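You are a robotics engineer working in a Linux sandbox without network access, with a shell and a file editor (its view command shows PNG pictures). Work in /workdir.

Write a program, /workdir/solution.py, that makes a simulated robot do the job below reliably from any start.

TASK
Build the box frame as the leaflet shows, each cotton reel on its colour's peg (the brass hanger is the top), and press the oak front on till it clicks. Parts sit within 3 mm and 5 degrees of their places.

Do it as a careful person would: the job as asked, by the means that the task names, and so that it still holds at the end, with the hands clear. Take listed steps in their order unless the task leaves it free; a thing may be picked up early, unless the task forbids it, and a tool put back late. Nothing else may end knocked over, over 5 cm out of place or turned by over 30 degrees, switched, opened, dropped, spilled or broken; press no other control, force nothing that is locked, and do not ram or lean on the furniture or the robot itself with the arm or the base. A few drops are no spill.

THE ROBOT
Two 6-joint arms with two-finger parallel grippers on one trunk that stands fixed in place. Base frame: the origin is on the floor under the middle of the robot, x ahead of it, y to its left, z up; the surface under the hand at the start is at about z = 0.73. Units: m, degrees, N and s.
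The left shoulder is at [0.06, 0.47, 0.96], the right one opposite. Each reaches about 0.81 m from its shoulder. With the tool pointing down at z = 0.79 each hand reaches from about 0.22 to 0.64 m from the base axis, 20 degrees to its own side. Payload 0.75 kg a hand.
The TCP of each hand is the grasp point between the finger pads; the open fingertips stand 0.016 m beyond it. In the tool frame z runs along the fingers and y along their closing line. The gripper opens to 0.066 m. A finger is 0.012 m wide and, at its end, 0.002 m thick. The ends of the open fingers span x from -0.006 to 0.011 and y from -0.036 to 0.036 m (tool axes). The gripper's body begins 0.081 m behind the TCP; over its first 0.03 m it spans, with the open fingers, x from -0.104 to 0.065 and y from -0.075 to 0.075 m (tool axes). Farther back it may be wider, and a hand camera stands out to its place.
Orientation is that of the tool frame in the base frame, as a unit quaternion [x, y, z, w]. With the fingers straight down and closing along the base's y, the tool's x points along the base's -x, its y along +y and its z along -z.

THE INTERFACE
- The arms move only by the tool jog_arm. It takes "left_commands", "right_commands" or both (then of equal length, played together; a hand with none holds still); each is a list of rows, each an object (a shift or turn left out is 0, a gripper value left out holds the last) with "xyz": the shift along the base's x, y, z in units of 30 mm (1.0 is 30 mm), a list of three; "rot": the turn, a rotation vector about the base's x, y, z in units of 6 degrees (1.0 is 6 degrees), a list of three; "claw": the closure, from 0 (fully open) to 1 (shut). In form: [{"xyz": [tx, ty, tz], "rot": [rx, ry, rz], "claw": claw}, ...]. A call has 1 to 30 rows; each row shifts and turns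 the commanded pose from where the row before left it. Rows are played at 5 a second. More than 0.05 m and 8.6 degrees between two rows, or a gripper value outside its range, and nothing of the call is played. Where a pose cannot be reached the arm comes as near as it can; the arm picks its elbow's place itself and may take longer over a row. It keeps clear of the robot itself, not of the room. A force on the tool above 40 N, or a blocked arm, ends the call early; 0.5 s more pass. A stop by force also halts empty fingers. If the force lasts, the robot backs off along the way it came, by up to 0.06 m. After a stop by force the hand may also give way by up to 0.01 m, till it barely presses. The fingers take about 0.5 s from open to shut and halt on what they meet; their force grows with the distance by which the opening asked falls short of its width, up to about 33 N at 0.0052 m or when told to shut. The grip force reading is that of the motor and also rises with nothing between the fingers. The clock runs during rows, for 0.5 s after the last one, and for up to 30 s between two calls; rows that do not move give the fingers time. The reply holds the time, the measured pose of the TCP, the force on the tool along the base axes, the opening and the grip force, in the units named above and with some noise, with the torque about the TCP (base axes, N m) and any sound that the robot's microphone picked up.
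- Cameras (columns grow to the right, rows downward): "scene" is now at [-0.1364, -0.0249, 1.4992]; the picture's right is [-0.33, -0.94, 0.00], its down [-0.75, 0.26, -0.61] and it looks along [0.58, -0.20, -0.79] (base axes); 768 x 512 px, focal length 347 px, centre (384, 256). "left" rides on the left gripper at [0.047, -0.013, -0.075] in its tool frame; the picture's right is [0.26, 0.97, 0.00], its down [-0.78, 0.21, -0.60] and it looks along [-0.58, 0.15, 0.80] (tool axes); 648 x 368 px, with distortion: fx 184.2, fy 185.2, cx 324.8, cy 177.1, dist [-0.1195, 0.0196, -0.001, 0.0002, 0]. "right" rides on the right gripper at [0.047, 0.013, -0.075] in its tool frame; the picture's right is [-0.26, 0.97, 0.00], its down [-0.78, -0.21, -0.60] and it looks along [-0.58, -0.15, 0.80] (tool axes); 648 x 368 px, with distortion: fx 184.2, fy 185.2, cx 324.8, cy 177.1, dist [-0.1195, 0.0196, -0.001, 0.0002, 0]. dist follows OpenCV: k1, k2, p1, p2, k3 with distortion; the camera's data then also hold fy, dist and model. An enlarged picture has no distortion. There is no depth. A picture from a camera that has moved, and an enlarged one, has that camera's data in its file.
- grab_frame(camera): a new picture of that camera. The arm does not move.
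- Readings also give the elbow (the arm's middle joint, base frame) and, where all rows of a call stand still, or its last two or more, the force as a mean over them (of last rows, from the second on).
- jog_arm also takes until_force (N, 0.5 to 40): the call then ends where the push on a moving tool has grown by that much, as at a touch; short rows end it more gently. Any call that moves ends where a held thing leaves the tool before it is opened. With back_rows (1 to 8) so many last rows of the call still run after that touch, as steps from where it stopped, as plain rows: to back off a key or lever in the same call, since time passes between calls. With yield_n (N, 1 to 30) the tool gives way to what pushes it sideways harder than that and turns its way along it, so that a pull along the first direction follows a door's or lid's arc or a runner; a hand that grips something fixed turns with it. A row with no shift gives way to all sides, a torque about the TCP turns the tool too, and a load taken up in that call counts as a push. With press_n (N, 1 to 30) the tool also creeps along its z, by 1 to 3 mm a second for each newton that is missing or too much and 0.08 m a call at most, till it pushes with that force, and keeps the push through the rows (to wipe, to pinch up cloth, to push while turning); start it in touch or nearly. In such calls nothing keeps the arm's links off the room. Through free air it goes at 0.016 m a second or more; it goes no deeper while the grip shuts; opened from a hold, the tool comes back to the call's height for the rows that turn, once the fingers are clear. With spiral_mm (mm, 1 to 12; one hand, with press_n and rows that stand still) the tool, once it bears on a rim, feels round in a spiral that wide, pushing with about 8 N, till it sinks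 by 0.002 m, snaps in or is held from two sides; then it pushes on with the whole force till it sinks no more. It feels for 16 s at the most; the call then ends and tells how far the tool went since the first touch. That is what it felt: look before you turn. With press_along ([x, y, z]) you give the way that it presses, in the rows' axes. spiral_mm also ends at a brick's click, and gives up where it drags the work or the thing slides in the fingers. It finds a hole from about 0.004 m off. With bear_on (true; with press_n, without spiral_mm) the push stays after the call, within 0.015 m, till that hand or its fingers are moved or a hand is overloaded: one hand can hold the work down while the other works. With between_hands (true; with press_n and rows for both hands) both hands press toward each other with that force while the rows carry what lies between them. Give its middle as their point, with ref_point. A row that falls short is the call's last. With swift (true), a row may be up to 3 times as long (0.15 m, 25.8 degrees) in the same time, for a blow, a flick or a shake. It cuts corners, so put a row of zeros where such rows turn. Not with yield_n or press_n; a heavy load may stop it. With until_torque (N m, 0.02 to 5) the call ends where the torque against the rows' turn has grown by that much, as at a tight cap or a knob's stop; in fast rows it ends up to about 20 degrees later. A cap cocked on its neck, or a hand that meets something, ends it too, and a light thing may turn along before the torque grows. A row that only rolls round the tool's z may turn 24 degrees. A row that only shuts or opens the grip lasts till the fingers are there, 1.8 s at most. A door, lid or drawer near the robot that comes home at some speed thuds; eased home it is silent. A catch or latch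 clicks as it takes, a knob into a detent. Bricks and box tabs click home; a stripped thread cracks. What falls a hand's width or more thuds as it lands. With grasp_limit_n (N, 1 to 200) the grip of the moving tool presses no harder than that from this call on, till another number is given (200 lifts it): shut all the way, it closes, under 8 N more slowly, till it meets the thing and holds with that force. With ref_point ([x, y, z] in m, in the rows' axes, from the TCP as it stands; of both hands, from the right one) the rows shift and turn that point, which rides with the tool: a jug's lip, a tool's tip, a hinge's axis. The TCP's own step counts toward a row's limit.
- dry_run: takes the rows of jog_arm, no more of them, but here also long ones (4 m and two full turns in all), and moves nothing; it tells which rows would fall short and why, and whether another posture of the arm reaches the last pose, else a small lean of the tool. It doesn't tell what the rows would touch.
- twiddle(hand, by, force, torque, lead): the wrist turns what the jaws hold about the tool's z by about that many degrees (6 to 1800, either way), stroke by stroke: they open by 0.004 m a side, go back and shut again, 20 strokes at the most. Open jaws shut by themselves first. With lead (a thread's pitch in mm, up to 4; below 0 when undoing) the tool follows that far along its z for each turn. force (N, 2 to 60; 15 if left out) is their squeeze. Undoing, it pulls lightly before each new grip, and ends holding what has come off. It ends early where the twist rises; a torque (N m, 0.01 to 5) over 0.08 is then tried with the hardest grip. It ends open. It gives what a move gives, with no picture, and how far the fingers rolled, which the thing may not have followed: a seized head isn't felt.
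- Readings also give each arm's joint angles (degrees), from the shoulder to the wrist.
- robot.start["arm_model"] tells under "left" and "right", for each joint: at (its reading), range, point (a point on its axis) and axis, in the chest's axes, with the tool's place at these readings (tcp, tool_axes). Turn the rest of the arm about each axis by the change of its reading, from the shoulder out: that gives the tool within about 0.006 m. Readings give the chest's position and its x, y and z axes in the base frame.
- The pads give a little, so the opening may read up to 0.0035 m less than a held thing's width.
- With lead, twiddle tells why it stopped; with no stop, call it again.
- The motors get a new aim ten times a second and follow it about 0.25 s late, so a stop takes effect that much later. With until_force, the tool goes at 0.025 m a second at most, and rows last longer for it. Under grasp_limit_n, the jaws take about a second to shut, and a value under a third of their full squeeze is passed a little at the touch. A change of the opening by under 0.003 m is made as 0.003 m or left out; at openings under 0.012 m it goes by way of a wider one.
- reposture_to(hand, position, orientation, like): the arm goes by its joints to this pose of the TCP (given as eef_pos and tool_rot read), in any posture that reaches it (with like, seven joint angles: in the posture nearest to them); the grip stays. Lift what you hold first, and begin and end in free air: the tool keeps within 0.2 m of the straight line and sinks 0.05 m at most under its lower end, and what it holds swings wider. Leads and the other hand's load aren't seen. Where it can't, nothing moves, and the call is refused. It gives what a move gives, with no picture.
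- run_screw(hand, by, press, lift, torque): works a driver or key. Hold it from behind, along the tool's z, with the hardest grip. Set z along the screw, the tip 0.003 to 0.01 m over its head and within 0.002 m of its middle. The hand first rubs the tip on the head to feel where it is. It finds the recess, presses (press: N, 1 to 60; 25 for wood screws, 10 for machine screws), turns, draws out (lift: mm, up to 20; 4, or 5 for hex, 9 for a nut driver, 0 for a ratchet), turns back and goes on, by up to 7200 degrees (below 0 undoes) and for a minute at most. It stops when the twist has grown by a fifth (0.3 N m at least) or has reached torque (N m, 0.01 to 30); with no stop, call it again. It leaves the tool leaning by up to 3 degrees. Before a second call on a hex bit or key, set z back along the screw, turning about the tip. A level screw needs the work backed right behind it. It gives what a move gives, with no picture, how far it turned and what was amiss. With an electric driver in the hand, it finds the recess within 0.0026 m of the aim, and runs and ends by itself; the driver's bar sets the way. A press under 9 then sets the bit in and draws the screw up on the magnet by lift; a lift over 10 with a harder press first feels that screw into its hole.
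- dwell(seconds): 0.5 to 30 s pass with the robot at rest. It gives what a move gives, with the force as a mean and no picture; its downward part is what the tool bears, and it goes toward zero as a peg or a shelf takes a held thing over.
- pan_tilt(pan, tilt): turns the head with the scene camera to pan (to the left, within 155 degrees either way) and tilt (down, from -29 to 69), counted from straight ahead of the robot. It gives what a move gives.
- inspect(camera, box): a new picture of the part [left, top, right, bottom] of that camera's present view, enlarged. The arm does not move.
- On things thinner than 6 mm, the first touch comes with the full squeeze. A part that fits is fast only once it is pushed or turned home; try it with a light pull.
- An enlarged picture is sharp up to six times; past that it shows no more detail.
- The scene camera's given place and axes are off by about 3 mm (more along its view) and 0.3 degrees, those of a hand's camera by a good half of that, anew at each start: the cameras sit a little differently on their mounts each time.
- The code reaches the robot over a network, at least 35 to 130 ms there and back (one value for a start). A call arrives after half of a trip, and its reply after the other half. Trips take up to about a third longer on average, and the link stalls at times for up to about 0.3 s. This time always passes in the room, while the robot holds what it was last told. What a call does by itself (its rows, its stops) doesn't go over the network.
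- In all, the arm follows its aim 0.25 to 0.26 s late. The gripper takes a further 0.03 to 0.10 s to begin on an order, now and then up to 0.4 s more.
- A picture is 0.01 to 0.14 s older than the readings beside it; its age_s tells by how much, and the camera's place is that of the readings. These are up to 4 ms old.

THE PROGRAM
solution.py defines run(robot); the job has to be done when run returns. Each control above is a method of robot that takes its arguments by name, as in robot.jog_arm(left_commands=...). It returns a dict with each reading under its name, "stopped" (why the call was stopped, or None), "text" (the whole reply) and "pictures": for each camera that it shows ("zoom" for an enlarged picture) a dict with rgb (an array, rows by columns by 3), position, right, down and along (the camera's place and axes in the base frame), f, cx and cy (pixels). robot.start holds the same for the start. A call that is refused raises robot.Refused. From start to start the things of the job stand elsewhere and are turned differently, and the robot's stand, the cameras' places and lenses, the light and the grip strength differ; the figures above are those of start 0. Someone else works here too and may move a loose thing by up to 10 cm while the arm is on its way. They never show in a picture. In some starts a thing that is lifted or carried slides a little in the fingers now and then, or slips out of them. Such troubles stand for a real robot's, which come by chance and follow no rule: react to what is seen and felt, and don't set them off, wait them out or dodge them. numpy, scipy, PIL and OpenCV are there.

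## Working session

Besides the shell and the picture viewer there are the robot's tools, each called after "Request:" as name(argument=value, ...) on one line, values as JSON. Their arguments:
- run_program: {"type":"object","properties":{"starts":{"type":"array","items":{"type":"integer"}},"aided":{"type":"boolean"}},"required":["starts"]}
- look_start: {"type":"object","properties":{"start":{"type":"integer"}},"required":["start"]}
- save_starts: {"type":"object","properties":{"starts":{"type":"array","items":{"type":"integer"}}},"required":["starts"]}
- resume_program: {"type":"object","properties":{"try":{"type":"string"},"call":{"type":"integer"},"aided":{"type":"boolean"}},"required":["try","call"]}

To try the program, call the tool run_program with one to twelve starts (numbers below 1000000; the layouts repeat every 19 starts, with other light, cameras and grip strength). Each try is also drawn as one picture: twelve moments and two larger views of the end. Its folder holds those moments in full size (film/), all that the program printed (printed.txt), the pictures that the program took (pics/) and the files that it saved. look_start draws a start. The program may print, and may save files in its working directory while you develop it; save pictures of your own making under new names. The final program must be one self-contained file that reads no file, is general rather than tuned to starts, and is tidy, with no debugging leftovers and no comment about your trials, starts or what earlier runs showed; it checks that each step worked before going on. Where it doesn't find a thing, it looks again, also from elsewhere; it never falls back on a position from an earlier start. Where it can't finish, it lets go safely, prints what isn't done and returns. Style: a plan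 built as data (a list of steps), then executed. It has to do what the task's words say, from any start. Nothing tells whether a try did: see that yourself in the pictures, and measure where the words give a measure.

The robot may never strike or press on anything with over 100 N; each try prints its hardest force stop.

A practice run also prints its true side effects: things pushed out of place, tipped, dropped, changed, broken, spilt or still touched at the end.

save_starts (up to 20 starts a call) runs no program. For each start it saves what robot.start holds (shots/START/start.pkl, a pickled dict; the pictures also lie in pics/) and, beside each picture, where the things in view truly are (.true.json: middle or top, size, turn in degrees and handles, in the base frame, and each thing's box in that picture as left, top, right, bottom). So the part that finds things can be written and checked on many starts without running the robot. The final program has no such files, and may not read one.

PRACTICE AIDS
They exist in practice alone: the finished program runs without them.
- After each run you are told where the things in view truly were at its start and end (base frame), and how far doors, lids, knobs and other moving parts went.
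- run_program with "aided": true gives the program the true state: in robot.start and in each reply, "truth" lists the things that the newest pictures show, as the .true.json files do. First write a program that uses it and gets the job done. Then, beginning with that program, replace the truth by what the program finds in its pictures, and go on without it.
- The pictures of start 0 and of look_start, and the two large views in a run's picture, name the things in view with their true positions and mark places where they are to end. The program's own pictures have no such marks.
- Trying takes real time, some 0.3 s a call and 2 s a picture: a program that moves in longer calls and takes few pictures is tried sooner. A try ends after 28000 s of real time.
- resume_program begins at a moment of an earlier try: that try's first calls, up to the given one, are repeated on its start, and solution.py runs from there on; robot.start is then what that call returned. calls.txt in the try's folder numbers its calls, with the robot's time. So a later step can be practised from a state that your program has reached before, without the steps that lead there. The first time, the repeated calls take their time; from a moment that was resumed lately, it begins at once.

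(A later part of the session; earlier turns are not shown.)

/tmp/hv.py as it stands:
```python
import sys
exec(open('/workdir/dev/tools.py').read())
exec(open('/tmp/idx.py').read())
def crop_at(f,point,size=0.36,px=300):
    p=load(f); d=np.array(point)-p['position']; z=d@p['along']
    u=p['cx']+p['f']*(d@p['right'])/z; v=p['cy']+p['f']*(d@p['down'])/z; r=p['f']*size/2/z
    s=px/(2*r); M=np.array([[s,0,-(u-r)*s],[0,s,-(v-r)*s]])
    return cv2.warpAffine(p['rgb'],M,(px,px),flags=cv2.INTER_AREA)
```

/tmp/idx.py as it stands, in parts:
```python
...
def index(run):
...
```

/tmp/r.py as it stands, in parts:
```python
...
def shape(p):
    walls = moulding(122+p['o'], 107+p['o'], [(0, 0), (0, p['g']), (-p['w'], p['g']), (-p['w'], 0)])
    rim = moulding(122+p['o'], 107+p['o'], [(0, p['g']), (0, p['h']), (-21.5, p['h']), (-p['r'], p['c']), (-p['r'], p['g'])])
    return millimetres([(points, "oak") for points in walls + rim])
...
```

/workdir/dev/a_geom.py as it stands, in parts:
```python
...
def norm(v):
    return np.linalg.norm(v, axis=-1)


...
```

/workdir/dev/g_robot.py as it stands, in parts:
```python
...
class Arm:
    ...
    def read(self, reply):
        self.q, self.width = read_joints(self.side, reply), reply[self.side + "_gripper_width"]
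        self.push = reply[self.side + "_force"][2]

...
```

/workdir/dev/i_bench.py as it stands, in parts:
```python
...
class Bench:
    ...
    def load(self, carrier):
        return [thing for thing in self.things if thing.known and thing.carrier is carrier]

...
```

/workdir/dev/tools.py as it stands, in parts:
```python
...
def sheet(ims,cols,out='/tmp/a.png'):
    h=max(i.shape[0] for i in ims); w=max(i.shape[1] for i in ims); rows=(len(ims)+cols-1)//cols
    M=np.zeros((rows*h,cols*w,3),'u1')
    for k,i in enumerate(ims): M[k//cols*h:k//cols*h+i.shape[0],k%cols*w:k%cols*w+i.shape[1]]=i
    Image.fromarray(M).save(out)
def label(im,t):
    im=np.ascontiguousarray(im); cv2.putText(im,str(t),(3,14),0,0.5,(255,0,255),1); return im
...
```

```bash
cd /workdir && cat dev/j_planner.py dev/h_kinds.py
```

```text
# ---------------------------------------------------------------- choosing grasps and routes

Hold = namedtuple("Hold", "cost arm grasp choice")        # choice: the index of the pose that the thing has then
REACH_IN, SQUEEZE_IN, LET_GO = 14 * MM, 7 * MM, 6 * MM    # how much wider than a thing the fingers open
MEETING_POINTS = [(0.36, 0.0, 0.93), (0.33, -0.09, 0.95), (0.33, 0.09, 0.95), (0.43, 0.0, 0.95)]


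def strain(q):
    """What it costs to work in a posture: a stretched arm or a straight or twisted wrist is unsteady."""
    q = q / DEG
    return (max(0, 55 - q[2]) / 13) ** 2 + (max(0, 40 - q[4], q[4] - 108) / 15) ** 2 + (q[3] / 70) ** 2 \
        + (max(0, abs(q[5]) - 140) / 15) ** 2 + (max(0, q[1] - 62) / 4) ** 2


class Planner:
    def __init__(self, bench):
        self.bench, self.rng = bench, np.random.default_rng(0)

    def clutter(self, *but):
        """All that stands on the table."""
        things = [t for t in self.bench.things if t.known and t not in but and t.carrier not in self.bench.arms]
        return [(t.kind.hull, t.T) for t in things]

    def obstacles(self, *but):
        return self.clutter(*but) + [(TABLE_TOP, np.eye(4)), (TRUNK, np.eye(4))]

    def outfit(self, arm, posture=None):
        """The hand, the forearm and what the hand holds."""
        bodies = arm.bodies(posture)[:2]
        return bodies + [(t.kind.hull, bodies[0][1] @ t.local) for t in self.bench.load(arm)]

    def room(self, arm, posture, scene):
        return min(clearance(apply(T, body.probes), scene) for body, T in self.outfit(arm, posture))

    def route(self, arm, goal):
        """Postures that lead to the goal, well clear of everything."""
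        other, start, rng = self.bench.other(arm), arm.posture, np.random.default_rng(0)
        scene = self.obstacles() + self.outfit(other) + other.bodies()[2:]
        ends = [(q, self.room(arm, q, scene)) for q in (start, goal)]

        def needed(q, margin):
            return min(margin, *(gap - 2 * MM + 0.03 * norm(q - end) for end, gap in ends))

        def is_clear(path, margin):
            samples = [a + (b - a) * share for a, b in zip(path, path[1:])
                       for share in np.linspace(1, 0, 2 + int(norm(b - a) / (3 * DEG)))[:-1]]
            return all(self.room(arm, q, scene) > needed(q, margin) for q in rng.permutation(samples))

        def raised(q, height):
            slopes = jacobian(arm.side, q) * np.repeat([1, 0.15], 3)[:, None]
            return q + np.linalg.solve(slopes.T @ slopes + 1e-4 * np.eye(6), slopes[2] * height)

        for attempt in range(400):
            height = (0, 0.03, 0.06, 0.1, 0.15)[attempt % 5]
            a, b = raised(start, height), raised(goal, height)
            swerve = rng.normal(size=6) * [1, 0.6, 1, 0.3, 0.6, 0.3] * min(attempt // 5 * 2, 25) * DEG
            shares = np.sort(rng.random((2, 6)), 0) if attempt >= 5 else ()
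            path = [start, a, *(a + (b - a) * share + swerve for share in shares), b, goal]
            if all(arm.suits(q, 0) for q in path[1:-1]) or attempt == 0:
                if is_clear(path, 0.025 if attempt < 200 else 0.012):
                    return path[1:] if attempt else [goal]
        raise Trouble(f"no free way for the {arm.side} arm")

    def stance(self, arm, tool, width, scene):
        """What it costs to have the tool at a pose; infinite where it can't be."""
        posture = arm.posture_for(tool)
        if posture is None or arm.posture_for(shift(z=0.05) @ tool) is None:
            return np.inf
        probes = hand_body(round(width / MM)).probes
        near = probes[:, 2] > -34 * MM
        body = clearance(apply(tool, probes[~near]), scene)
        tips = clearance(apply(tool, probes[near]), scene) if body > 7 * MM else 0
        if tips < 0.5 * MM:
            return np.inf
        return strain(posture) + (max(0, 6 - tips / MM) / 3) ** 2 + (max(0, 25 - body / MM) / 9) ** 2

    def holds(self, arm, thing, poses, spare, grasps=None):
        """The ways, cheapest first, in which an arm can hold a thing that lies at one of the poses."""
        scene, costs, found = self.obstacles(thing), {}, []
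        for g in grasps or thing.kind.grasps:
            tools, options = np.reshape(poses, (-1, 4, 4)) @ g.tool, [(np.inf, 0)]
            for choice in np.flatnonzero(tools[:, 2, 2] < -0.5):
                key = (tools[choice].round(3) + 0.0).tobytes()
                if key not in costs:
                    costs[key] = self.stance(arm, tools[choice], g.width + spare, scene)
                options.append((costs[key], choice))
            cost, choice = min(options)
            if cost < np.inf:
                found.append(Hold(cost, arm, g, choice))
        return sorted(found, key=lambda hold: hold.cost + hold.grasp.cost)

    def spots(self, thing, rest):
        """Some poses, new ones each time, in which a thing that rests this way has room around it on the table."""
        scene, free = self.clutter(thing), []
        for y, heading in itertools.product(np.arange(-0.55, 0.36, 0.04), headings(30)):
            edge = self.bench.brink - apply(heading @ rest, thing.kind.hull.corners)[:, 0].min()
            row = [shift(edge + x, y) @ heading @ rest for x in (0.09, 0.05, 0.13, 0.01)]
            rooms = [clearance(apply(T, thing.kind.hull.probes), scene, 0.06) for T in row]
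            if max(rooms) > 0.025:
                free.append(row[np.argmax(rooms)])
        count = 50 if rest[2, 2] > 0.5 else 12
        return [T @ twin for T in self.rng.permutation(free)[:count] for twin in thing.kind.twins]

    def escort(self, arm, thing, poses, grasps):
        """The cheapest hold with which an arm can take a thing and go along with it through all the poses."""
        scenes = [self.obstacles(thing)] + [self.obstacles(thing, *self.bench.load(thing))] * len(poses)
        best = Hold(np.inf, arm, None, 0)
        for g in sorted(grasps, key=lambda g: g.cost):
            cost = g.cost
            for T, scene in zip([thing.T, *poses[::-1]], scenes):
                if cost < best.cost:
                    cost = max(cost, g.cost + self.stance(arm, T @ g.tool, g.width + REACH_IN, scene))
            best = Hold(cost, arm, g, 0) if cost < best.cost else best
        return best

    def haul(self, thing, goals, grasps):
        """A hold, and a free path along which it slides a thing over the table to one of the goals."""
        scene, rng, ways = self.clutter(thing, *self.bench.load(thing)), np.random.default_rng(0), []

        def gap(T):
            return clearance(apply(T, thing.kind.hull.probes) + 3 * MM * UP, scene)

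        margin = min(np.clip(max(map(gap, goals)) - MM, 3 * MM, 12 * MM), gap(thing.T) - MM)
        goals = [goal for goal in goals if gap(goal) > margin]
        for attempt, goal in itertools.product(range(600), goals):
            step = step_between(thing.T, goal)
            swerve = rng.normal(size=6) * [1, 1, 0, 0, 0, 0] * min(attempt, 50) * MM
            stops = [nudged(thing.T, step * share + swerve) for share in np.sort(rng.random((2, 6)), 0) if attempt]
            path = between(thing.T, *stops, goal)
            if all(gap(T) > margin for T in rng.permutation(path)):
                holds = [self.escort(arm, thing, path, grasps) for arm in self.bench.arms]
                ways += [(hold.cost + len(path) / 5, hold, path) for hold in holds if hold.grasp]
            if ways and attempt > 10 * min(way[1].cost for way in ways) and goal is goals[-1] or len(ways) > 20:
                break
        if not ways:
            raise Awkward(f"there is no room to slide the {thing.name}")
        return min(ways, key=lambda way: way[0])[1:]

    def meeting(self, thing, give, take):
        """The cheapest (cost, pose of the thing) for passing it from one hold to another."""
        scene, options = self.obstacles(thing), []
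        roll = turn(x=-np.arctan2(give.grasp.tool[1, 2], -give.grasp.tool[2, 2]) / 2)
        for point, heading, pitch in itertools.product(MEETING_POINTS, headings(20), (0, -20, 20)):
            T = shift(*point) @ heading @ turn(y=pitch * DEG) @ roll
            postures = [hold.arm.posture_for(T @ hold.grasp.tool @ shift(z=z))
                        for z in (0, -0.05) for hold in (give, take)]
            if all(q is not None for q in postures):
                options.append((sum(map(strain, postures)) / 2 + abs(pitch) / 50, T, postures))
        for cost, T, postures in sorted(options, key=lambda option: option[0])[:8]:
            giver = self.outfit(give.arm, postures[0])[:2]
            if (min(self.room(hold.arm, q, scene) for hold, q in zip((give, take), postures)) > 0.025
                    and clearance(apply(T, thing.kind.hull.probes), scene) > 0.025
                    and self.room(take.arm, postures[1], giver[1:]) > 0.025):
                return cost, T
        return np.inf, None

    def pairs(self, gives, takes):
        """Pairs of holds, cheapest first, in which the two hands keep apart."""
        lattice = itertools.product((-6, -3, 0, 3, 6), (-3, 0, 3), range(-4, 5))
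        ways = unit(np.array([way for way in lattice if any(way)]))

        def reaches(holds, ways):
            corners = hand_body(30).corners
            corners = np.vstack([corners, corners - 0.04 * UP])
            return np.float32([(apply(hold.grasp.tool, corners) @ ways.T).max(0) for hold in holds])

        taken = reaches(takes, -ways)
        gaps = np.array([-(given + taken).min(1) for given in reaches(gives, ways)]) / MM
        costs = np.add.outer([h.cost + 0.7 * h.grasp.cost for h in gives], [h.cost + h.grasp.cost for h in takes])
        costs = np.where(gaps > 12, costs + (np.maximum(0, 30 - gaps) / 12) ** 2, np.inf)
        order = zip(*np.unravel_index(np.argsort(costs, axis=None)[:3000], costs.shape))
        return [(costs[i, j], gives[i], takes[j]) for i, j in order if costs[i, j] < np.inf]

    def transfer(self, thing, seats):
        """The cheapest way to bring a thing to one of the seats: (first hold, meeting pose or None, last hold)."""
        arms, picks, places = self.bench.arms, {}, {}
        for arm in arms:
            if thing.carrier is arm:
                picks[arm] = [Hold(0, arm, Grasp(inv(thing.local), arm.width, 0), 0)]
                places[arm] = self.holds(arm, thing, seats, LET_GO, [picks[arm][0].grasp])
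            else:
                picks[arm] = [] if thing.carrier in arms else (self.holds(arm, thing, [thing.T], REACH_IN)
                                                               or self.holds(arm, thing, [thing.T], SQUEEZE_IN))
                places[arm] = self.holds(arm, thing, seats, LET_GO)
        if not any(picks.values()):
            raise Crowded(thing)
        ways = [(np.inf, None)]
        for arm in arms:
            ends = {id(hold.grasp): hold for hold in places[arm]}
            ways += [(pick.cost + pick.grasp.cost + ends[id(pick.grasp)].cost, pick, None, ends[id(pick.grasp)])
                     for pick in picks[arm] if id(pick.grasp) in ends]
        for giver, taker in (arms, arms[::-1]):
            pairs = self.pairs(picks[giver], places[taker]) if picks[giver] and places[taker] else []
            for cost, give, take in pairs[:8] + pairs[8:400:20] + pairs[400::200]:
                if cost + 3 < min(way[0] for way in ways):
                    more, T = self.meeting(thing, give, take)
                    ways.append((cost + 2.5 + more, give, T, take))
        cost, *way = min(ways, key=lambda way: way[0])
        if cost == np.inf:
            raise Awkward(f"no grasp brings the {thing.name} to its place")
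        return way


# ---------------------------------------------------------------- kinds of things, and ways to hold them

Grasp = namedtuple("Grasp", "tool width cost")       # tool: the tool's pose in the thing's frame

# mark: the material that it is known by; rests: the ways that it stands on the table; twins: turns that leave it
# the same; makeshifts: other ways to set it down; pattern: what to seek, if that is not the body
Kind = namedtuple("Kind", "body hull mark rests twins grasps makeshifts pattern", defaults=([np.eye(4)], [], [], None))
FINGERTIP = np.array([2.9, 0, 16]) * MM


def grasp(point, heading, lean, width, cost, beyond=0):
    """From above, with the fingertips at a point or so far beyond it (mm), leaning about the closing line (degrees)."""
    tool = pose(np.array(point) * MM, (0, 0, heading * DEG)) @ turn(y=np.pi - lean * DEG)
    return Grasp(tool @ shift(*beyond * MM * UP - FINGERTIP), width * MM, cost + (lean / 35) ** 2)


def rolled(grasps, *angles):
    return [g._replace(tool=turn(x=angle * DEG) @ g.tool) for angle in angles for g in grasps]


def headings(step, stop=360, start=0, z=0.0):
    return [pose((0, 0, z), (0, 0, angle * DEG)) for angle in range(start, stop, step)]


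def tipped(height, angle):
    """The pose of a thing's centre at this height (mm) over the table."""
    return pose((0, 0, TABLE + height * MM), (angle * DEG, 0, 0))


def outline(body):
    return Body([(block(*np.column_stack([body.low, body.high]).ravel()), "table")], 10 * MM)


def reel_kind(colour):
    """A reel is held by its sides, a lying one also by its ends. Set down on its edge, it rights itself."""
    sides = [grasp((0, 0, 2), heading, lean, 25, 0, 5) for heading in range(0, 360, 15) for lean in range(-88, 89, 8)]
    ends = rolled([grasp((x, 0, 0), 0, 0, 28, 3 + abs(x) / 3, 3) for x in (-7, 0, 7)], 90, -90)
    ends = [g._replace(tool=heading @ g.tool) for g in ends for heading in headings(15)]
    hull = Body(millimetres([(lathe([(13, -14), (13, 14)], count=10), colour)]), 15 * MM)
    twins = [heading @ turn(x=flip) for flip in (0, np.pi) for heading in headings(15)]
    return Kind(Body(reel_shape(colour)), hull, colour, [tipped(14, 0)], twins, rolled(sides, 0, 180) + ends,
                [tipped(18, 25), tipped(13, 90)])


def strip_kind(shape):
    """A standing strip is held by its faces, a lying one by its edges."""
    body = Body(shape)
    end, half, top = body.high / MM
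    ways = [(x, heading, lean) for x in np.arange(-6, 7) * 15 if abs(x) < end - 11 and abs(x) != 30
            for heading in (0, 180) for lean in range(-50, 51, 10)]
    faces = [grasp((x, 0, top - depth), heading, lean, 2 * half, (x / 55) ** 2 + (18 - depth) / 8)
             for x, heading, lean in ways for depth in (12, 18)]
    edges = [grasp((x, 0, abs(lean) / 11 - half + z), heading, lean, 2 * top, (x / 45) ** 2 + z / 2)
             for x, heading, lean in ways if abs(x) < end - 18 and abs(lean) < 45 for z in (1, -3)]
    return Kind(body, outline(body), shape[0][1], headings(5, 180, z=TABLE + top * MM), headings(180),
                rolled(faces, 0, 180) + rolled(edges, 90, -90), [tipped(half, 90)])


def plain_kind(shape, mark, rests):
    body = Body(shape)
    return Kind(body, outline(body), mark, rests)


def rim_grasps(half_x, half_y, z, width):
    """Across the middle of each side of a frame."""
    return [grasp((x * half_x, y * half_y, z), heading + 90 * x, lean, width, 2 * (lean / 20) ** 2)
            for x, y in ((0, -1), (0, 1), (-1, 0), (1, 0)) for heading in (0, 180) for lean in range(-40, 41, 10)]


SLANTS = [heading @ turn(x=tilt * DEG) for tilt, step in ((0, 360), (45, 60), (70, 45), (90, 40))
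          for heading in headings(step)]
LONG_LINING, SHORT_LINING = strip_kind(lining_shape(103, 32.5)), strip_kind(lining_shape(79.5, 27.5))
LONG_DIVIDER, SHORT_DIVIDER = strip_kind(long_divider_shape()), strip_kind(short_divider_shape())
STRIPS = (LONG_LINING, SHORT_LINING, LONG_DIVIDER, SHORT_DIVIDER)
FRONT = plain_kind(front_shape(), "oak", headings(8, 180, z=TABLE))._replace(
    twins=headings(180), grasps=rim_grasps(110, 95, 46.5, 24),
    hull=Body(millimetres([(points, "oak") for points in [block(-98, 98, -83, 83, 44, 46)]
                           + moulding(122, 107, [(0, 0), (0, 54), (-24, 54), (-24, 0)])]), 10 * MM))
BACK = plain_kind(back_shape(), "brass", headings(8, z=TABLE))._replace(
    hull=blocks_body("board", (-122, 122, -107, 107, 0, 10), (-108, 108, -93, 93, 10, 20), (-20, 20, 107, 136, 0, 4),
                     *[(x - 3, x + 3, y - 3, y + 3, 20, 38) for x, y in PEGS]))
RACK = plain_kind(rack_shape(), "rack", headings(6, z=TABLE))._replace(
    hull=blocks_body("rack", (-65, 65, -142, 141, 0, 6), (-61, -49, -142, 141, 6, 15.5), (49, 61, -142, 141, 6, 15.5)))
EASEL = [(x, y, z) for x, z in ((0, 0), (150, 260), (190, 0)) for y in (-210, 210)]
LEAFLET = Kind(Body(leaflet_shape()[:1], 8 * MM), Body(millimetres([(EASEL, "paper")]), 9), "paper",
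               headings(5, 46, -45, TABLE), pattern=Body(leaflet_shape(), 9))
```

```bash
cd /workdir && cat dev/i_bench.py dev/g_robot.py
```

```text
# ---------------------------------------------------------------- the workbench: finding and following things

class Thing(Frame):
    def __init__(self, belief, name, kind):
        super().__init__(belief, np.eye(4), loose(0, 0))
        self.name, self.kind, self.is_reel = name, kind, kind.mark in REEL_COLOURS
        self.placed = self.known = self.watched = False

    def put(self, local, freedom, carrier=None):
        super().put(local, freedom, carrier)
        self.placed = self.known = True


@lru_cache(32)
def joined(*pieces):
    """One body from several, each given as (body, flattened pose). Each strip shades the felt or the rack more."""
    whole = Body([part for body, T in pieces for part in moved(body.parts, np.reshape(T, (4, 4)))])
    strips = len(pieces) - 1
    for solid in whole.solids:
        solid.colour -= {"felt": 0.1 * strips, "rack": 0.045 * (strips - len(RACK_SLOTS))}.get(solid.material, 0)
    return whole


def flat(shifts, spin, T):
    """The freedom (mm, degrees) of a thing at T to slide and spin on the table, along its own axes."""
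    return loose((shifts, shifts, 0.2), (0.05, 0.05, spin), inv(T))


class Bench:
    """The robot and all that it knows of the things in front of it."""

    def __init__(self, robot):
        self.robot, self.belief, self.reply = robot, Belief(), robot.start
        self.arms = self.left, self.right = [Arm(robot, self.belief, side, self.take_in) for side in SHOULDER]
        self.fingers = {arm: Frame(self.belief, np.eye(4), loose(0.3, 0.4), arm) for arm in self.arms}
        self.things, self.head, self.clicked = [], None, False
        self.brink = np.inf    # the table is known to reach this near to the robot
        self.back, self.rack = self.add("back", BACK), self.add("rack", RACK)
        self.leaflet, self.wall = self.add("leaflet", LEAFLET), self.add("wall", Kind(WALL, WALL, "wall", []))

    def add(self, name, kind):
        self.things.append(Thing(self.belief, name, kind))
        return self.things[-1]

    def take_in(self, reply):
        self.reply = reply
        self.clicked |= any(sound in str(reply.get("heard")) for sound in ("snap", "click"))
        for arm in self.arms:
            arm.read(reply)

    def other(self, arm):
        return self.left if arm is self.right else self.right

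    def named(self, name):
        return next((thing for thing in self.things if thing.name == name), None)

    def load(self, carrier):
        return [thing for thing in self.things if thing.known and thing.carrier is carrier]

    def aim_head(self, pan=-8, tilt=49):
        self.take_in(self.robot.pan_tilt(pan=pan, tilt=tilt))
        picture = self.robot.grab_frame(camera="scene")["pictures"]["scene"]
        self.head = Camera(self.robot, self.belief, "scene", picture, camera_pose(picture), loose((3, 3, 5), 0.3))

    def riders(self, thing):
        """The strips that stand in a thing; they are matched as one body with it."""
        return [t for t in self.load(thing) if len(t.kind.twins) == 2]

    def figure(self, thing):
        if thing not in (self.back, self.rack):
            return thing.kind.body
        pieces = [(thing.kind.body, np.eye(4))] + [(t.kind.body, t.local) for t in self.riders(thing)]
        return joined(*[(body, tuple(T.round(4).ravel())) for body, T in pieces])

    def scenery(self, *but):
        """All that may hide a thing or show behind it."""
        things = [t for t in self.things if t.known and t not in but]
        whole = [t for t in things if not set(self.riders(t)) & set(but)]
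        skipped = [rider for thing in [*but, *whole] for rider in self.riders(thing)]
        things = [(self.figure(t) if t in whole else t.kind.body, t.T) for t in things if t not in skipped]
        return things + self.left.bodies() + self.right.bodies() + [(TRUNK, np.eye(4))]

    def grip_axes(self, thing):
        """Turns a step of a held thing about the finger pads, in the tool's axes, into a step in its own frame."""
        axes = np.kron(np.eye(2), thing.local[:3, :3].T) @ lever(FINGERTIP - 6 * MM * UP, thing.local[:3, 3])
        roll = 0.3 if thing.carrier.width < 10 * MM else 1        # a strip that is held by its faces hardly rolls
        return axes * [1, 1, 1, roll, 1, 1]

    def doubt(self, thing):
        """How a thing may have shifted unnoticed."""
        if thing.carrier in self.arms:
            return self.grip_axes(thing) @ loose((3, 0.3, 3), (3, 4, 0.3))
        rest = thing.kind.rests[0]
        if thing.carrier is self.rack or abs(thing.T[2, 3] - rest[2, 3]) < 2 * MM:
            return flat(4, 2, thing.T)
        return loose((2, 2, 4), 0.4 / norm(thing.kind.body.high - thing.kind.body.low), inv(thing.T))

    def match(self, view, frame, body, others, least):
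        """Fit a body near its believed pose, and learn from that if it matches at least so well."""
        view.T, T = view.camera.T, frame.T
        slopes = frame.slopes(T[:3, 3]) - view.camera.slopes(T[:3, 3])
        floor = loose(0.12 + 0.25 * norm(T[:3, 3] - view.eye), 0.08)
        before = slopes @ self.belief.spread @ slopes.T + floor @ floor.T
        fit = Fit(view, body, T, np.linalg.cholesky(before), others)
        if fit.passes(least):
            self.belief.learn(slopes, step_between(T, fit.T), before, fit.spread)
        return fit

    def reading(self, thing, views, lead):
        """Fit a thing in each of the views, beginning with one of them; returns the fits and the belief after them."""
        fits = {}
        for view in sorted(views, key=lambda view: view is not lead):
            least = max([FAIR_MATCH] + [0.65 * fit.match for fit in fits.values() if fit.passes()])
            fits[view] = self.match(view, thing, self.figure(thing), self.scenery(thing), least)
        return [fits[view] for view in views], self.belief.snapshot()

    def observe(self, thing, *views):
        """Learn from views of a thing; tells whether it was seen (None: it is hidden).

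        Unless it matches well where it should be, it is also sought farther off, beginning with each view in turn.
        """
        doubt, undo, best, weights = self.doubt(thing), self.belief.snapshot(), (-1, [], None), None
        scopes = (1, 3) if thing.carrier in self.arms and views[1:] else (1,)
        for scope, lead in [(0, views[0]), *itertools.product(scopes, views)]:
            if best[0] < 0.9 - 0.1 * scope:
                undo()
                thing.blur(scope * doubt)
                fits, adopt = self.reading(thing, views, lead)
                weights = weights or [np.clip(fit.expected, 1, 60) for fit in fits]
                score = np.average([fit.match for fit in fits], weights=weights) - 0.07 * scope
                best = max(best, (score, fits, adopt), key=lambda item: item[0])
        _, fits, adopt = best
        adopt()
        if any(fit.passes() for fit in fits):
            return True
        return False if any(fit.expected > 20 and fit.match < 0.35 for fit in fits) else None

    def observe_fingers(self, arm, view):
        hand = hand_body(round(arm.width / MM))
        others = [(Body(hand.parts[2:], 9), arm.T)] + [item for item in self.scenery() if item[0] is not hand]
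        self.match(view, self.fingers[arm], Body(finger_shape(arm.width), MM), others, 0.6)

    def chart(self, camera, x, y, width=0.85):
        middle = np.array([x, y, TABLE])
        for arm in self.arms:
            arm.drift()
        return Chart(camera.enlarge_at(middle, width), camera, middle)

    def find_wall(self, chart):
        """The wall on the right ends where the table's hue begins."""
        x, y = np.meshgrid(np.arange(0.3, 0.6, 0.01), np.arange(-0.85, -0.55, 0.002))
        at = chart.project(np.dstack([x, y, np.full_like(x, TABLE)]))
        hue = np.median(cv2.remap(chart.tints, np.float32(at), None, cv2.INTER_LINEAR)[..., 1:], 1)
        edge = y[np.argmax(norm(hue - tints(np.log(COLOURS["table"]))[1:]) < norm(hue - np.median(hue[:40], 0))), 0]
        self.wall.put(shift(0, edge, TABLE), loose(0, 0))

    def taken(self, thing):
        """The places on the table where other things stand."""
        return [(t.kind.hull, t.T) for t in self.load(None) if t is not thing]

    def find(self, thing, charts, hints=()):
        """Seek a thing all over the table, and at the poses given as hints."""
        body, others = self.figure(thing), self.scenery(thing)
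        pattern = thing.kind.pattern or body
        taken = self.taken(thing)
        rough = [(score, T, chart) for chart in charts
                 for score, T in chart.candidates(pattern, thing.kind.rests, taken, 3)]
        for T in hints:
            chart = min(charts, key=lambda chart: norm(chart.middle - T[:3, 3]))
            rough.append((chart.likeness(chart.swatch(pattern, T, others, 600))[0], T, chart))
        rough.sort(key=lambda item: -item[0])
        size, best = norm(body.high - body.low), (0, None)
        freedom = loose((30 * size + 2, 30 * size + 2, 0), (0, 0, 4 if len(thing.kind.rests) > 1 else 0))
        for (_, T, chart), flip in itertools.product(rough[:5], headings(180 if thing is self.back else 360)):
            fit = Fit(chart, body, T @ flip, freedom, others)
            swatch = chart.swatch(pattern, fit.T, others, 1500)
            if fit.count > 10 and chart.bears(swatch, thing.kind.mark):
                merit = fit.match * chart.likeness(swatch)[0]
                best = max(best, (merit, fit.T, chart), key=lambda item: item[0])
        if best[0] > (0.1 if thing is self.leaflet else 0.25):
            thing.put(best[1], flat(8, 1.5, best[1]))
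            self.observe(thing, best[2])

    def find_fallen(self, thing, charts, hints):
        """Seek a small part, however it lies, in charts of the same place from several cameras."""
        for landmark in (self.back, self.rack):
            self.observe(landmark, *charts)
        kind, body, others, undo = thing.kind, thing.kind.body, self.scenery(thing), self.belief.snapshot()
        freedom = loose(3, np.minimum(0.4 / (body.high - body.low)[[2, 0, 0]], 10))

        def likeliest(poses):
            return sorted(poses, key=lambda T: sum(c.likeness(c.swatch(body, T, others, 600))[0] for c in charts))[-2:]

        def variants(T):
            return [shift(*T[:3, 3]) @ slant for slant in SLANTS] if thing.is_reel else [T, T @ turn(x=np.pi)]

        def trial(T, lead):
            undo()
            thing.put(T, freedom)
            fits, adopt = self.reading(thing, charts, lead)
            score = np.average([fit.match for fit in fits], weights=[np.clip(fit.expected, 12, 60) for fit in fits])
            coloured = any(fit.passes() and chart.bears(chart.swatch(body, thing.T, others, 600), kind.mark)
                           for fit, chart in zip(fits, charts))
            sunk = (apply(thing.T, body.corners)[:, 2].min() < TABLE - 5 * MM
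                    or clearance(thing.T[None, :3, 3], [(RACK.hull, self.rack.T)]) < 0)
            upright = min(0.03 * thing.T[2, 2], 0.15 * thing.T[2, 2])
            return score * (1 if coloured and not sunk else 0.5) + upright, thing.T, adopt

        fallen = [shift(z=-drop) @ thing.T for drop in np.arange(0, thing.T[2, 3] - TABLE, 6 * MM)]
        toppled = [[T @ pose((0, -side * way * MM, 0), (side * 72 * DEG, 0, 0))
                    for T in fallen[-6:] for way in (10, 15, 20)] for side in (-1, 1)]
        groups = [hints, fallen, *toppled,
                  [T for _, T in charts[0].candidates(body, kind.rests, self.taken(thing), 2)],
                  *map(variants, tumbled(kind, charts, others, 6))]
        trials = [trial(T, charts[0]) for group in groups for T in likeliest(group)]
        for count in (3, 1):
            best = sorted(trials, key=lambda item: -item[0])[:count]
            trials += [trial(T, lead) for _, T, _ in best for lead in charts]
            trials += [trial(T, charts[0]) for T in likeliest(variants(best[0][1]))]
        score, _, adopt = max(trials, key=lambda item: item[0])
        (adopt if score > 0.55 else undo)()


# ---------------------------------------------------------------- cameras and arms

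class Camera(Frame):
    def __init__(self, robot, belief, name, picture, local, freedom, carrier=None):
        super().__init__(belief, local, freedom, carrier)
        self.robot, self.name, self.whole = robot, name, View(picture, self)

    def enlarge(self, box):
        return self.robot.inspect(camera=self.name, box=[int(round(v)) for v in box])["pictures"]["zoom"]

    def enlarge_at(self, point, width):
        """A picture that shows so many metres around a point."""
        self.whole.T = self.T
        size = self.whole.size
        half = size / 2 * np.clip(width * self.whole.focal[0] / apply(inv(self.T), point)[2] / size[0], 1 / 6, 0.9)
        middle = np.clip(self.whole.project(point), half, size - half)
        return self.enlarge([*(middle - half), *(middle + half)])


HAND_VIEW = (224, 10, 424, 240)
JOINT_ERROR = np.array([0.7, 1.0, 1.0, 2.2, 2.0, 2.5]) * DEG
JOINT_PLAY = np.array([0.11, 0.18, 0.25, 0.25, 0.25, 0.25]) * DEG
RUN_UP = np.array([0.3, 0.9, 0.8, 0.6, 0.8, 0.6]) * DEG
FULL_OPENING, EMPTY = 66 * MM, 1.5 * MM


def lead(q, lean):
    """How far the aims must be ahead of the joints against sag and friction; lean is the way each joint last went."""
    reach = UPPER_ARM * np.sin(q[1] + ELBOW_BEND) + FOREARM * np.sin(q[1] + q[2])
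    friction = np.array([0.1, 0.4 + 1.7 * reach, 0.42, 0.05, 0.18, 0.08])
    sag = np.array([0, 3.5 * reach - 0.8, 0.3, 0, 0, 0])
    return (lean * friction - sag) * DEG


class Arm:
    """One arm. Its true joint angles are the read ones plus a lasting error and a changing play."""

    def __init__(self, robot, belief, side, on_reply):
        self.robot, self.belief, self.side, self.on_reply = robot, belief, side, on_reply
        self.errors = np.zeros((2, 6))
        self.slot = belief.enrol(self, np.diag(np.r_[JOINT_ERROR, JOINT_PLAY]))
        self.q, self.lean = read_joints(side, robot.start), np.zeros(6)
        self.aim, self.seen_at = self.q + lead(self.q, self.lean), self.q
        self.read(robot.start)
        picture = robot.start["pictures"][side]
        self.camera = Camera(robot, belief, side, picture, inv(self.T) @ camera_pose(picture), loose(1.8, 0.25), self)

    @property
    def posture(self):
        return self.q + self.errors.sum(0)

    @property
    def T(self):
        return forward(self.side, self.posture)

    def slopes(self, point):
        slopes = np.zeros((6, len(self.belief.spread)))
        slopes[:, self.slot] = np.tile(lever(self.T[:3, 3], point) @ jacobian(self.side, self.posture), 2)
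        return slopes

    def correct(self, step):
        self.errors = self.errors + step.reshape(2, 6)

    def read(self, reply):
        self.q, self.width = read_joints(self.side, reply), reply[self.side + "_gripper_width"]
        self.push = reply[self.side + "_force"][2]

    def drift(self):
        """The farther the arm has gone since the last picture, the less is known of its play."""
        way, self.seen_at = self.q - self.seen_at, self.q
        keep = np.exp(-np.abs(way) / (15 * DEG) - norm(way) / (60 * DEG) - min(0.05, norm(way) / (10 * DEG)))
        self.errors[1] *= keep
        fresh = np.r_[np.zeros(6), JOINT_PLAY * np.sqrt(1 - keep ** 2)]
        self.belief.fade(self.slot, np.r_[np.ones(6), keep], np.diag(fresh))

    def bodies(self, posture=None, width=None):
        frames = joint_frames(self.side, self.posture if posture is None else posture)
        hand = hand_body(round((self.width if width is None else width) / MM))
        return [(hand, frames[-1]), (LINK, frames[2]), (LINK, frames[1])]

    def suits(self, posture, spare):
        q = posture - self.errors[0]
        return ((q > JOINT_LOW + spare).all() and (q < JOINT_HIGH - spare * np.array([1, 0.4, 1, 1, 1, 1])).all()
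                and q[2] > 26 * DEG + spare and q[4] > 9 * DEG + spare and abs(q[3]) < 126 * DEG - spare)

    def posture_for(self, T, spare=6 * DEG):
        """The true joint angles that put the tool at T with some room left to move, or None."""
        posture = inverse(self.side, T)
        return posture if posture is not None and self.suits(posture, spare) else None

    def reach(self, T):
        posture = self.posture_for(T, -2 * DEG)
        if posture is None:
            raise Trouble(f"the {self.side} hand cannot reach that far")
        return posture

    def send(self, aims, opening=None, **options):
        """Play joint aims as rows of jog_arm."""
        path = [self.aim]
        for aim in aims:
            step = step_between(forward(self.side, path[-1]), forward(self.side, aim))
            count = 1 + int(max(norm(step[:3]) / 0.047, norm(step[3:]) / (8 * DEG)))
            path += list(np.linspace(path[-1], aim, count + 1)[1:])
        for first in range(0, len(path) - 1, 30):
            poses = [forward(self.side, q) for q in path[first:first + 31]]
            steps = [step_between(a, b) for a, b in zip(poses, poses[1:])]
            rows = [{"xyz": (s[:3] / 0.03).tolist(), "rot": (s[3:] / (6 * DEG)).tolist()} for s in steps]
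            if opening is not None:
                rows[0]["claw"] = float(np.clip(1 - opening / FULL_OPENING, 0, 1))
            reply = self.robot.jog_arm(**{self.side + "_commands": rows}, **options)
            self.aim = path[first + len(rows)]
            self.on_reply(reply)
            if reply["stopped"]:
                self.aim, self.lean = self.q, np.array([0, 0.6, 0.6, 0, 0, 0])
                raise Trouble(f"the {self.side} arm was stopped: {reply['stopped']}")

    def advance(self, moves, opening=None):
        """Make joint moves, one a row."""
        aims, q = [self.aim], self.q
        for move in moves:
            lean = self.lean + np.minimum(np.abs(6 * move / RUN_UP), 1) ** 2 * (np.sign(move) - self.lean)
            aims.append(aims[-1] + move + lead(q + move, lean) - lead(q, self.lean))
            q, self.lean = q + move, lean
        self.send(aims[1:] + aims[-1:], opening)

    def follow(self, postures, pace=0.025, opening=None):
        """Go through postures, by at most pace metres a row."""
        moves, here = [], self.posture
        for posture in postures:
            speed = np.max([np.abs(jacobian(self.side, q) @ (posture - here)) for q in (here, posture)], 0)
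            count = int(np.ceil(max(norm(speed[:3]), 0.22 * norm(speed[3:]), 0.2 * np.abs(posture - here).max(), 1e-9)
                                / pace))
            moves += [(posture - here) / count] * count
            here = posture
        self.advance(moves, opening)

    def slide(self, goal, pace=0.012):
        """Go straight to a pose nearby."""
        self.follow([self.reach(T) for T in between(self.T, goal, pitch=pace)[1:]], pace)

    def is_at(self, goal, within):
        miss = step_between(self.T, goal)
        return max(norm(miss[:2]), abs(miss[2]) / 4, 0.03 * norm(miss[3:5]), 0.11 * abs(miss[5])) < within

    def run_up(self, posture):
        """A posture just above another one, from where every joint goes on the way that it goes in a descent."""
        sink = np.linalg.solve(jacobian(self.side, posture), [0, 0, -8 * MM, 0, 0, 0])
        return posture - np.copysign(np.maximum(np.abs(sink), RUN_UP), sink + 0.05 * RUN_UP)

    def settle(self, goal, within=0.5 * MM):
        """Come to a pose nearby with the same run-up each time, so that friction leaves the same error."""
        for count, share in enumerate((1, 0.9, 0.7, 0.6, 0.6, 0.6)):
            if self.is_at(goal, within * (1 + 0.15 * count)):
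                return
            end = self.posture + share * (self.reach(goal) - self.posture)
            start = self.run_up(end)
            self.follow([start, *np.linspace(start, end, 4)], 0.014)

    def grip(self, opening, **options):
        self.send([self.aim] * 3, opening, **options)
```

```bash
cd /workdir && cat > /tmp/v1.py <<'E'
exec(open('/tmp/hv.py').read())
run=sys.argv[1]; a,b=int(sys.argv[2]),int(sys.argv[3]); pt=eval(sys.argv[4]); size=float(sys.argv[5]) if len(sys.argv)>5 else .36
only=sys.argv[6] if len(sys.argv)>6 else 'Hh'
ix,calls=index(run)
ims=[]
for n,t,k,f,p in ix:
    if a<=n<=b and k in only:
        if k=='H' or np.linalg.norm(np.array(p)-pt)>.3: im=crop_at(f,pt,size,300)
        else:
            im=load(f)['rgb']; h,w=im.shape[:2]; s=300/max(h,w); im=cv2.resize(im,None,fx=s,fy=s,interpolation=cv2.INTER_AREA); o=np.zeros((300,300,3),'u1'); o[:im.shape[0],:im.shape[1]]=im[:300,:300]; im=o
        ims.append(label(np.ascontiguousarray(im),f'{n} {k} {t}'))
print(len(ims)); sheet(ims,5)
E
python /tmp/v1.py 045_start154 297 326 "(0.46,-0.08,0.76)" 0.3
```

```text
15
```

View /tmp/a.png

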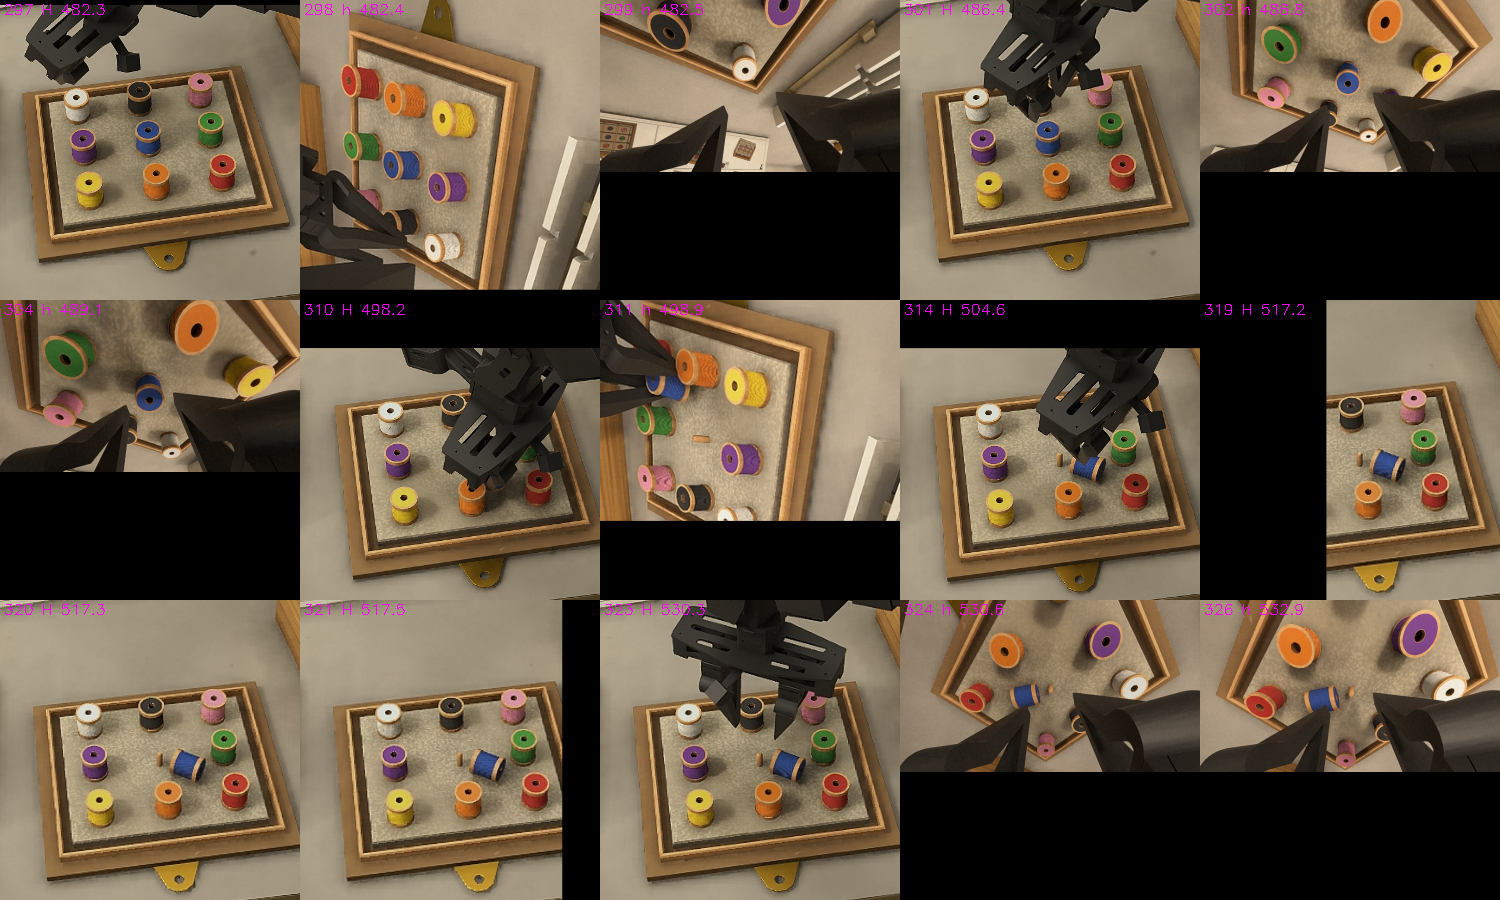

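View /workdir/runs/045_start155/film.png

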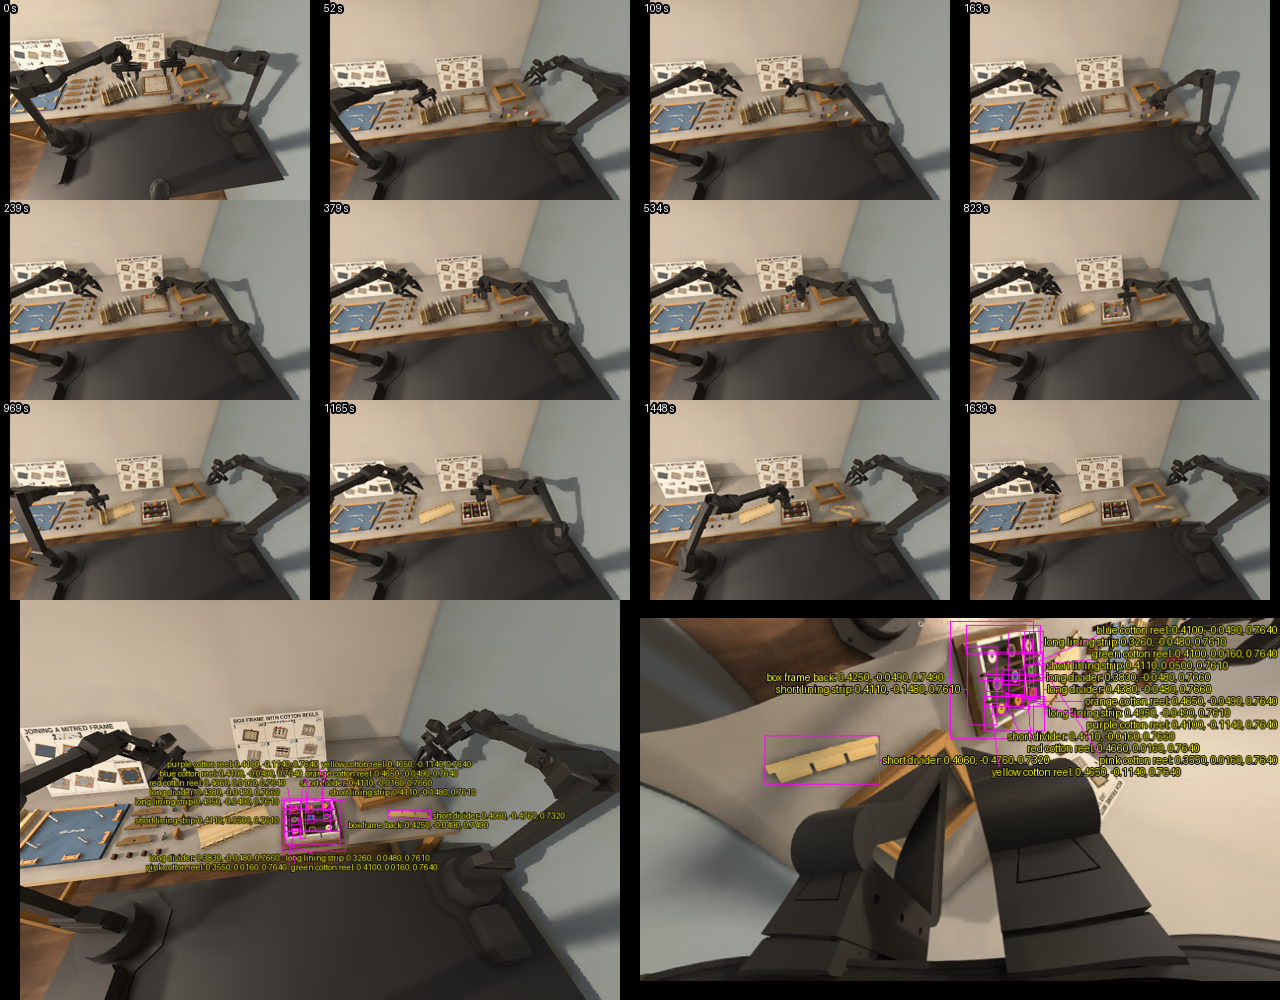

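View /workdir/runs/045_start148/film.png

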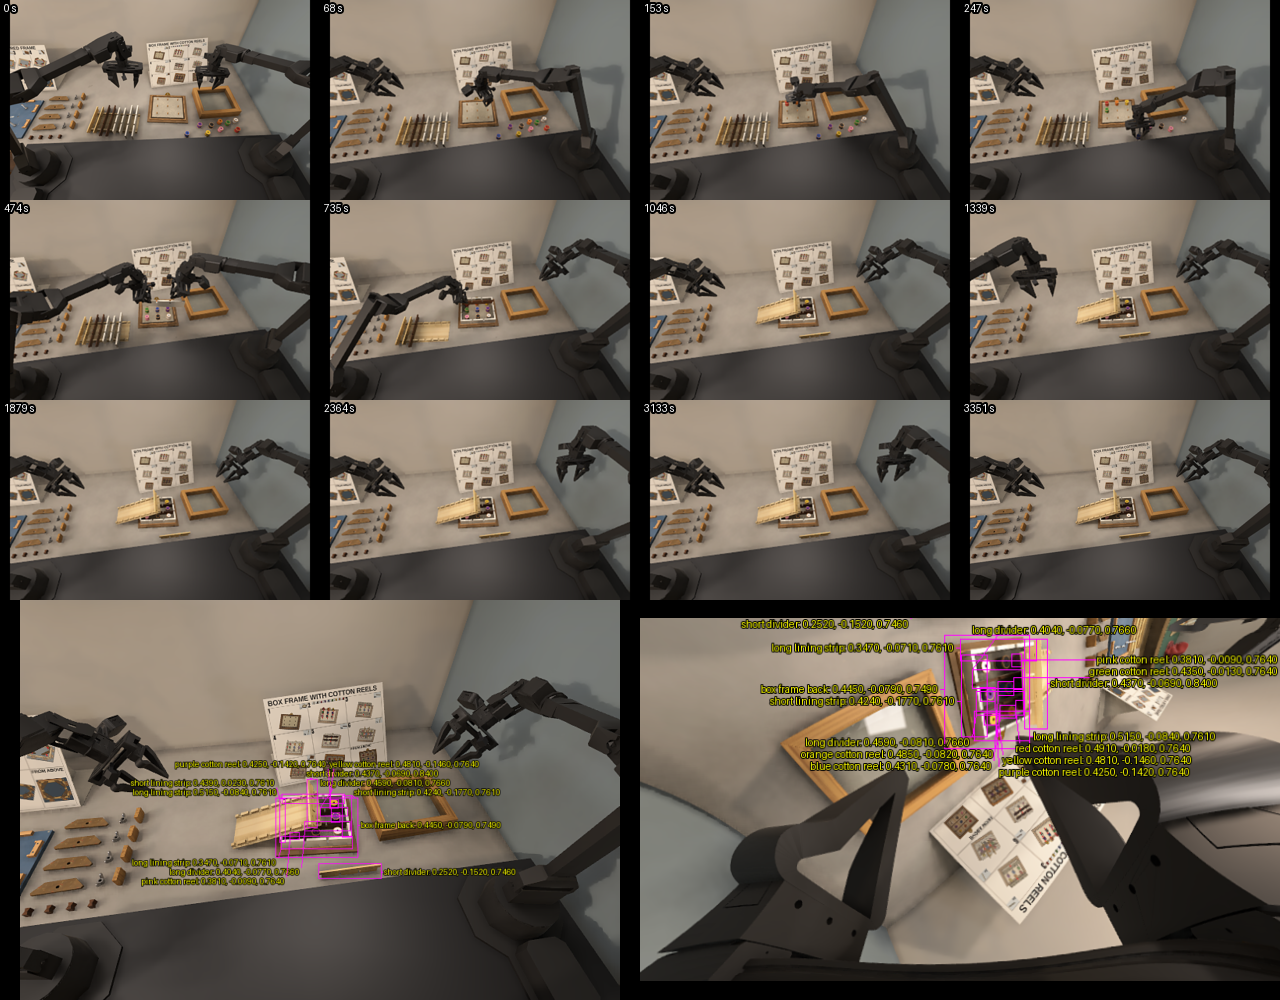

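```bash
cd /workdir && awk '$1>520{printf "%s:%d:%s ",$1,$2,substr($4,1,1)}' runs/045_start148/calls.txt | cut -c1-2600; python /tmp/v1.py 045_start148 550 720 "(0.42,0.05,0.78)" 0.7 H
```

```text
521:834:i 522:837:j 523:837:i 524:839:j 525:840:j 526:841:j 527:844:j 528:846:j 529:847:j 530:850:j 531:853:j 532:854:j 533:856:j 534:856:i 535:856:i 536:856:i 537:881:j 538:881:i 539:881:i 540:883:j 541:884:i 542:885:j 543:886:j 544:888:j 545:890:j 546:897:j 547:899:j 548:900:i 549:900:i 550:900:i 551:907:j 552:907:i 553:907:i 554:907:i 555:916:j 556:918:j 557:920:j 558:921:j 559:923:j 560:925:j 561:926:j 562:928:j 563:928:i 564:928:i 565:928:i 566:936:j 567:938:j 568:940:j 569:941:j 570:943:j 571:944:j 572:944:i 573:944:i 574:945:i 575:952:j 576:954:j 577:956:j 578:957:j 579:959:j 580:959:i 581:959:i 582:959:i 583:967:j 584:969:j 585:971:j 586:972:j 587:982:j 588:989:j 589:991:j 590:991:i 591:991:i 592:991:i 593:992:j 594:994:j 595:995:j 596:997:j 597:999:j 598:1000:i 599:1000:i 600:1000:i 601:1009:j 602:1012:j 603:1018:j 604:1019:j 605:1019:i 606:1019:i 607:1020:i 608:1046:i 609:1046:i 610:1046:i 611:1071:i 612:1071:i 613:1071:i 614:1099:i 615:1099:i 616:1099:i 617:1121:j 618:1121:i 619:1121:i 620:1121:i 621:1146:i 622:1146:i 623:1146:i 624:1168:i 625:1168:i 626:1168:i 627:1193:i 628:1193:i 629:1193:i 630:1214:j 631:1214:i 632:1215:i 633:1215:i 634:1238:i 635:1238:i 636:1238:i 637:1263:i 638:1263:i 639:1263:i 640:1288:i 641:1288:i 642:1288:i 643:1310:j 644:1313:j 645:1313:i 646:1313:i 647:1313:i 648:1338:i 649:1338:i 650:1338:i 651:1362:i 652:1363:i 653:1363:i 654:1388:i 655:1388:i 656:1388:i 657:1408:j 658:1411:j 659:1414:j 660:1414:i 661:1414:i 662:1414:i 663:1439:i 664:1439:i 665:1439:i 666:1463:i 667:1463:i 668:1463:i 669:1488:i 670:1488:i 671:1488:i 672:1509:j 673:1509:i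 674:1509:i 675:1509:i 676:1533:i 677:1533:i 678:1533:i 679:1555:i 680:1555:i 681:1555:i 682:1579:i 683:1579:i 684:1579:i 685:1600:j 686:1600:i 687:1600:i 688:1600:i 689:1625:i 690:1625:i 691:1625:i 692:1649:i 693:1649:i 694:1649:i 695:1673:i 696:1674:i 697:1674:i 698:1695:j 699:1698:j 700:1698:i 701:1698:i 702:1698:i 703:1724:i 704:1724:i 705:1724:i 706:1749:i 707:1749:i 708:1749:i 709:1776:i 710:1776:i 711:1776:i 712:1795:j 713:1798:j 714:1801:j 715:1801:i 716:1801:i 717:1801:i 718:1827:i 719:1827:i 720:1827:i 721:1853:i 722:1853:i 723:1853:i 724:1878:i 725:1879:i 726:1879:i 727:1900:j 728:1900:i 729:1900:i 730:1900:i 731:1924:i 732:1924:i 733:1924:i 734:1948:i 735:1948:i 736:1948:i 737:1973:i 738:1973:i 739:1973:i 740:1995:j 741:1995:i 742:1995:i 743:1995:i 744:2020:i 745:2020:i 746:2020:i 747:2043:i 748:2044:i 749:2044:i 750:2069:i 751:2070:i 752:2070:i 753:2091:j 754:2094:j 755:2094:i 756:2094:i 757:2094:i 758:2120:i 759:2120:i 760:2120:i 761:2145:i 762:2145:i 763:2145:i 764:
40
```

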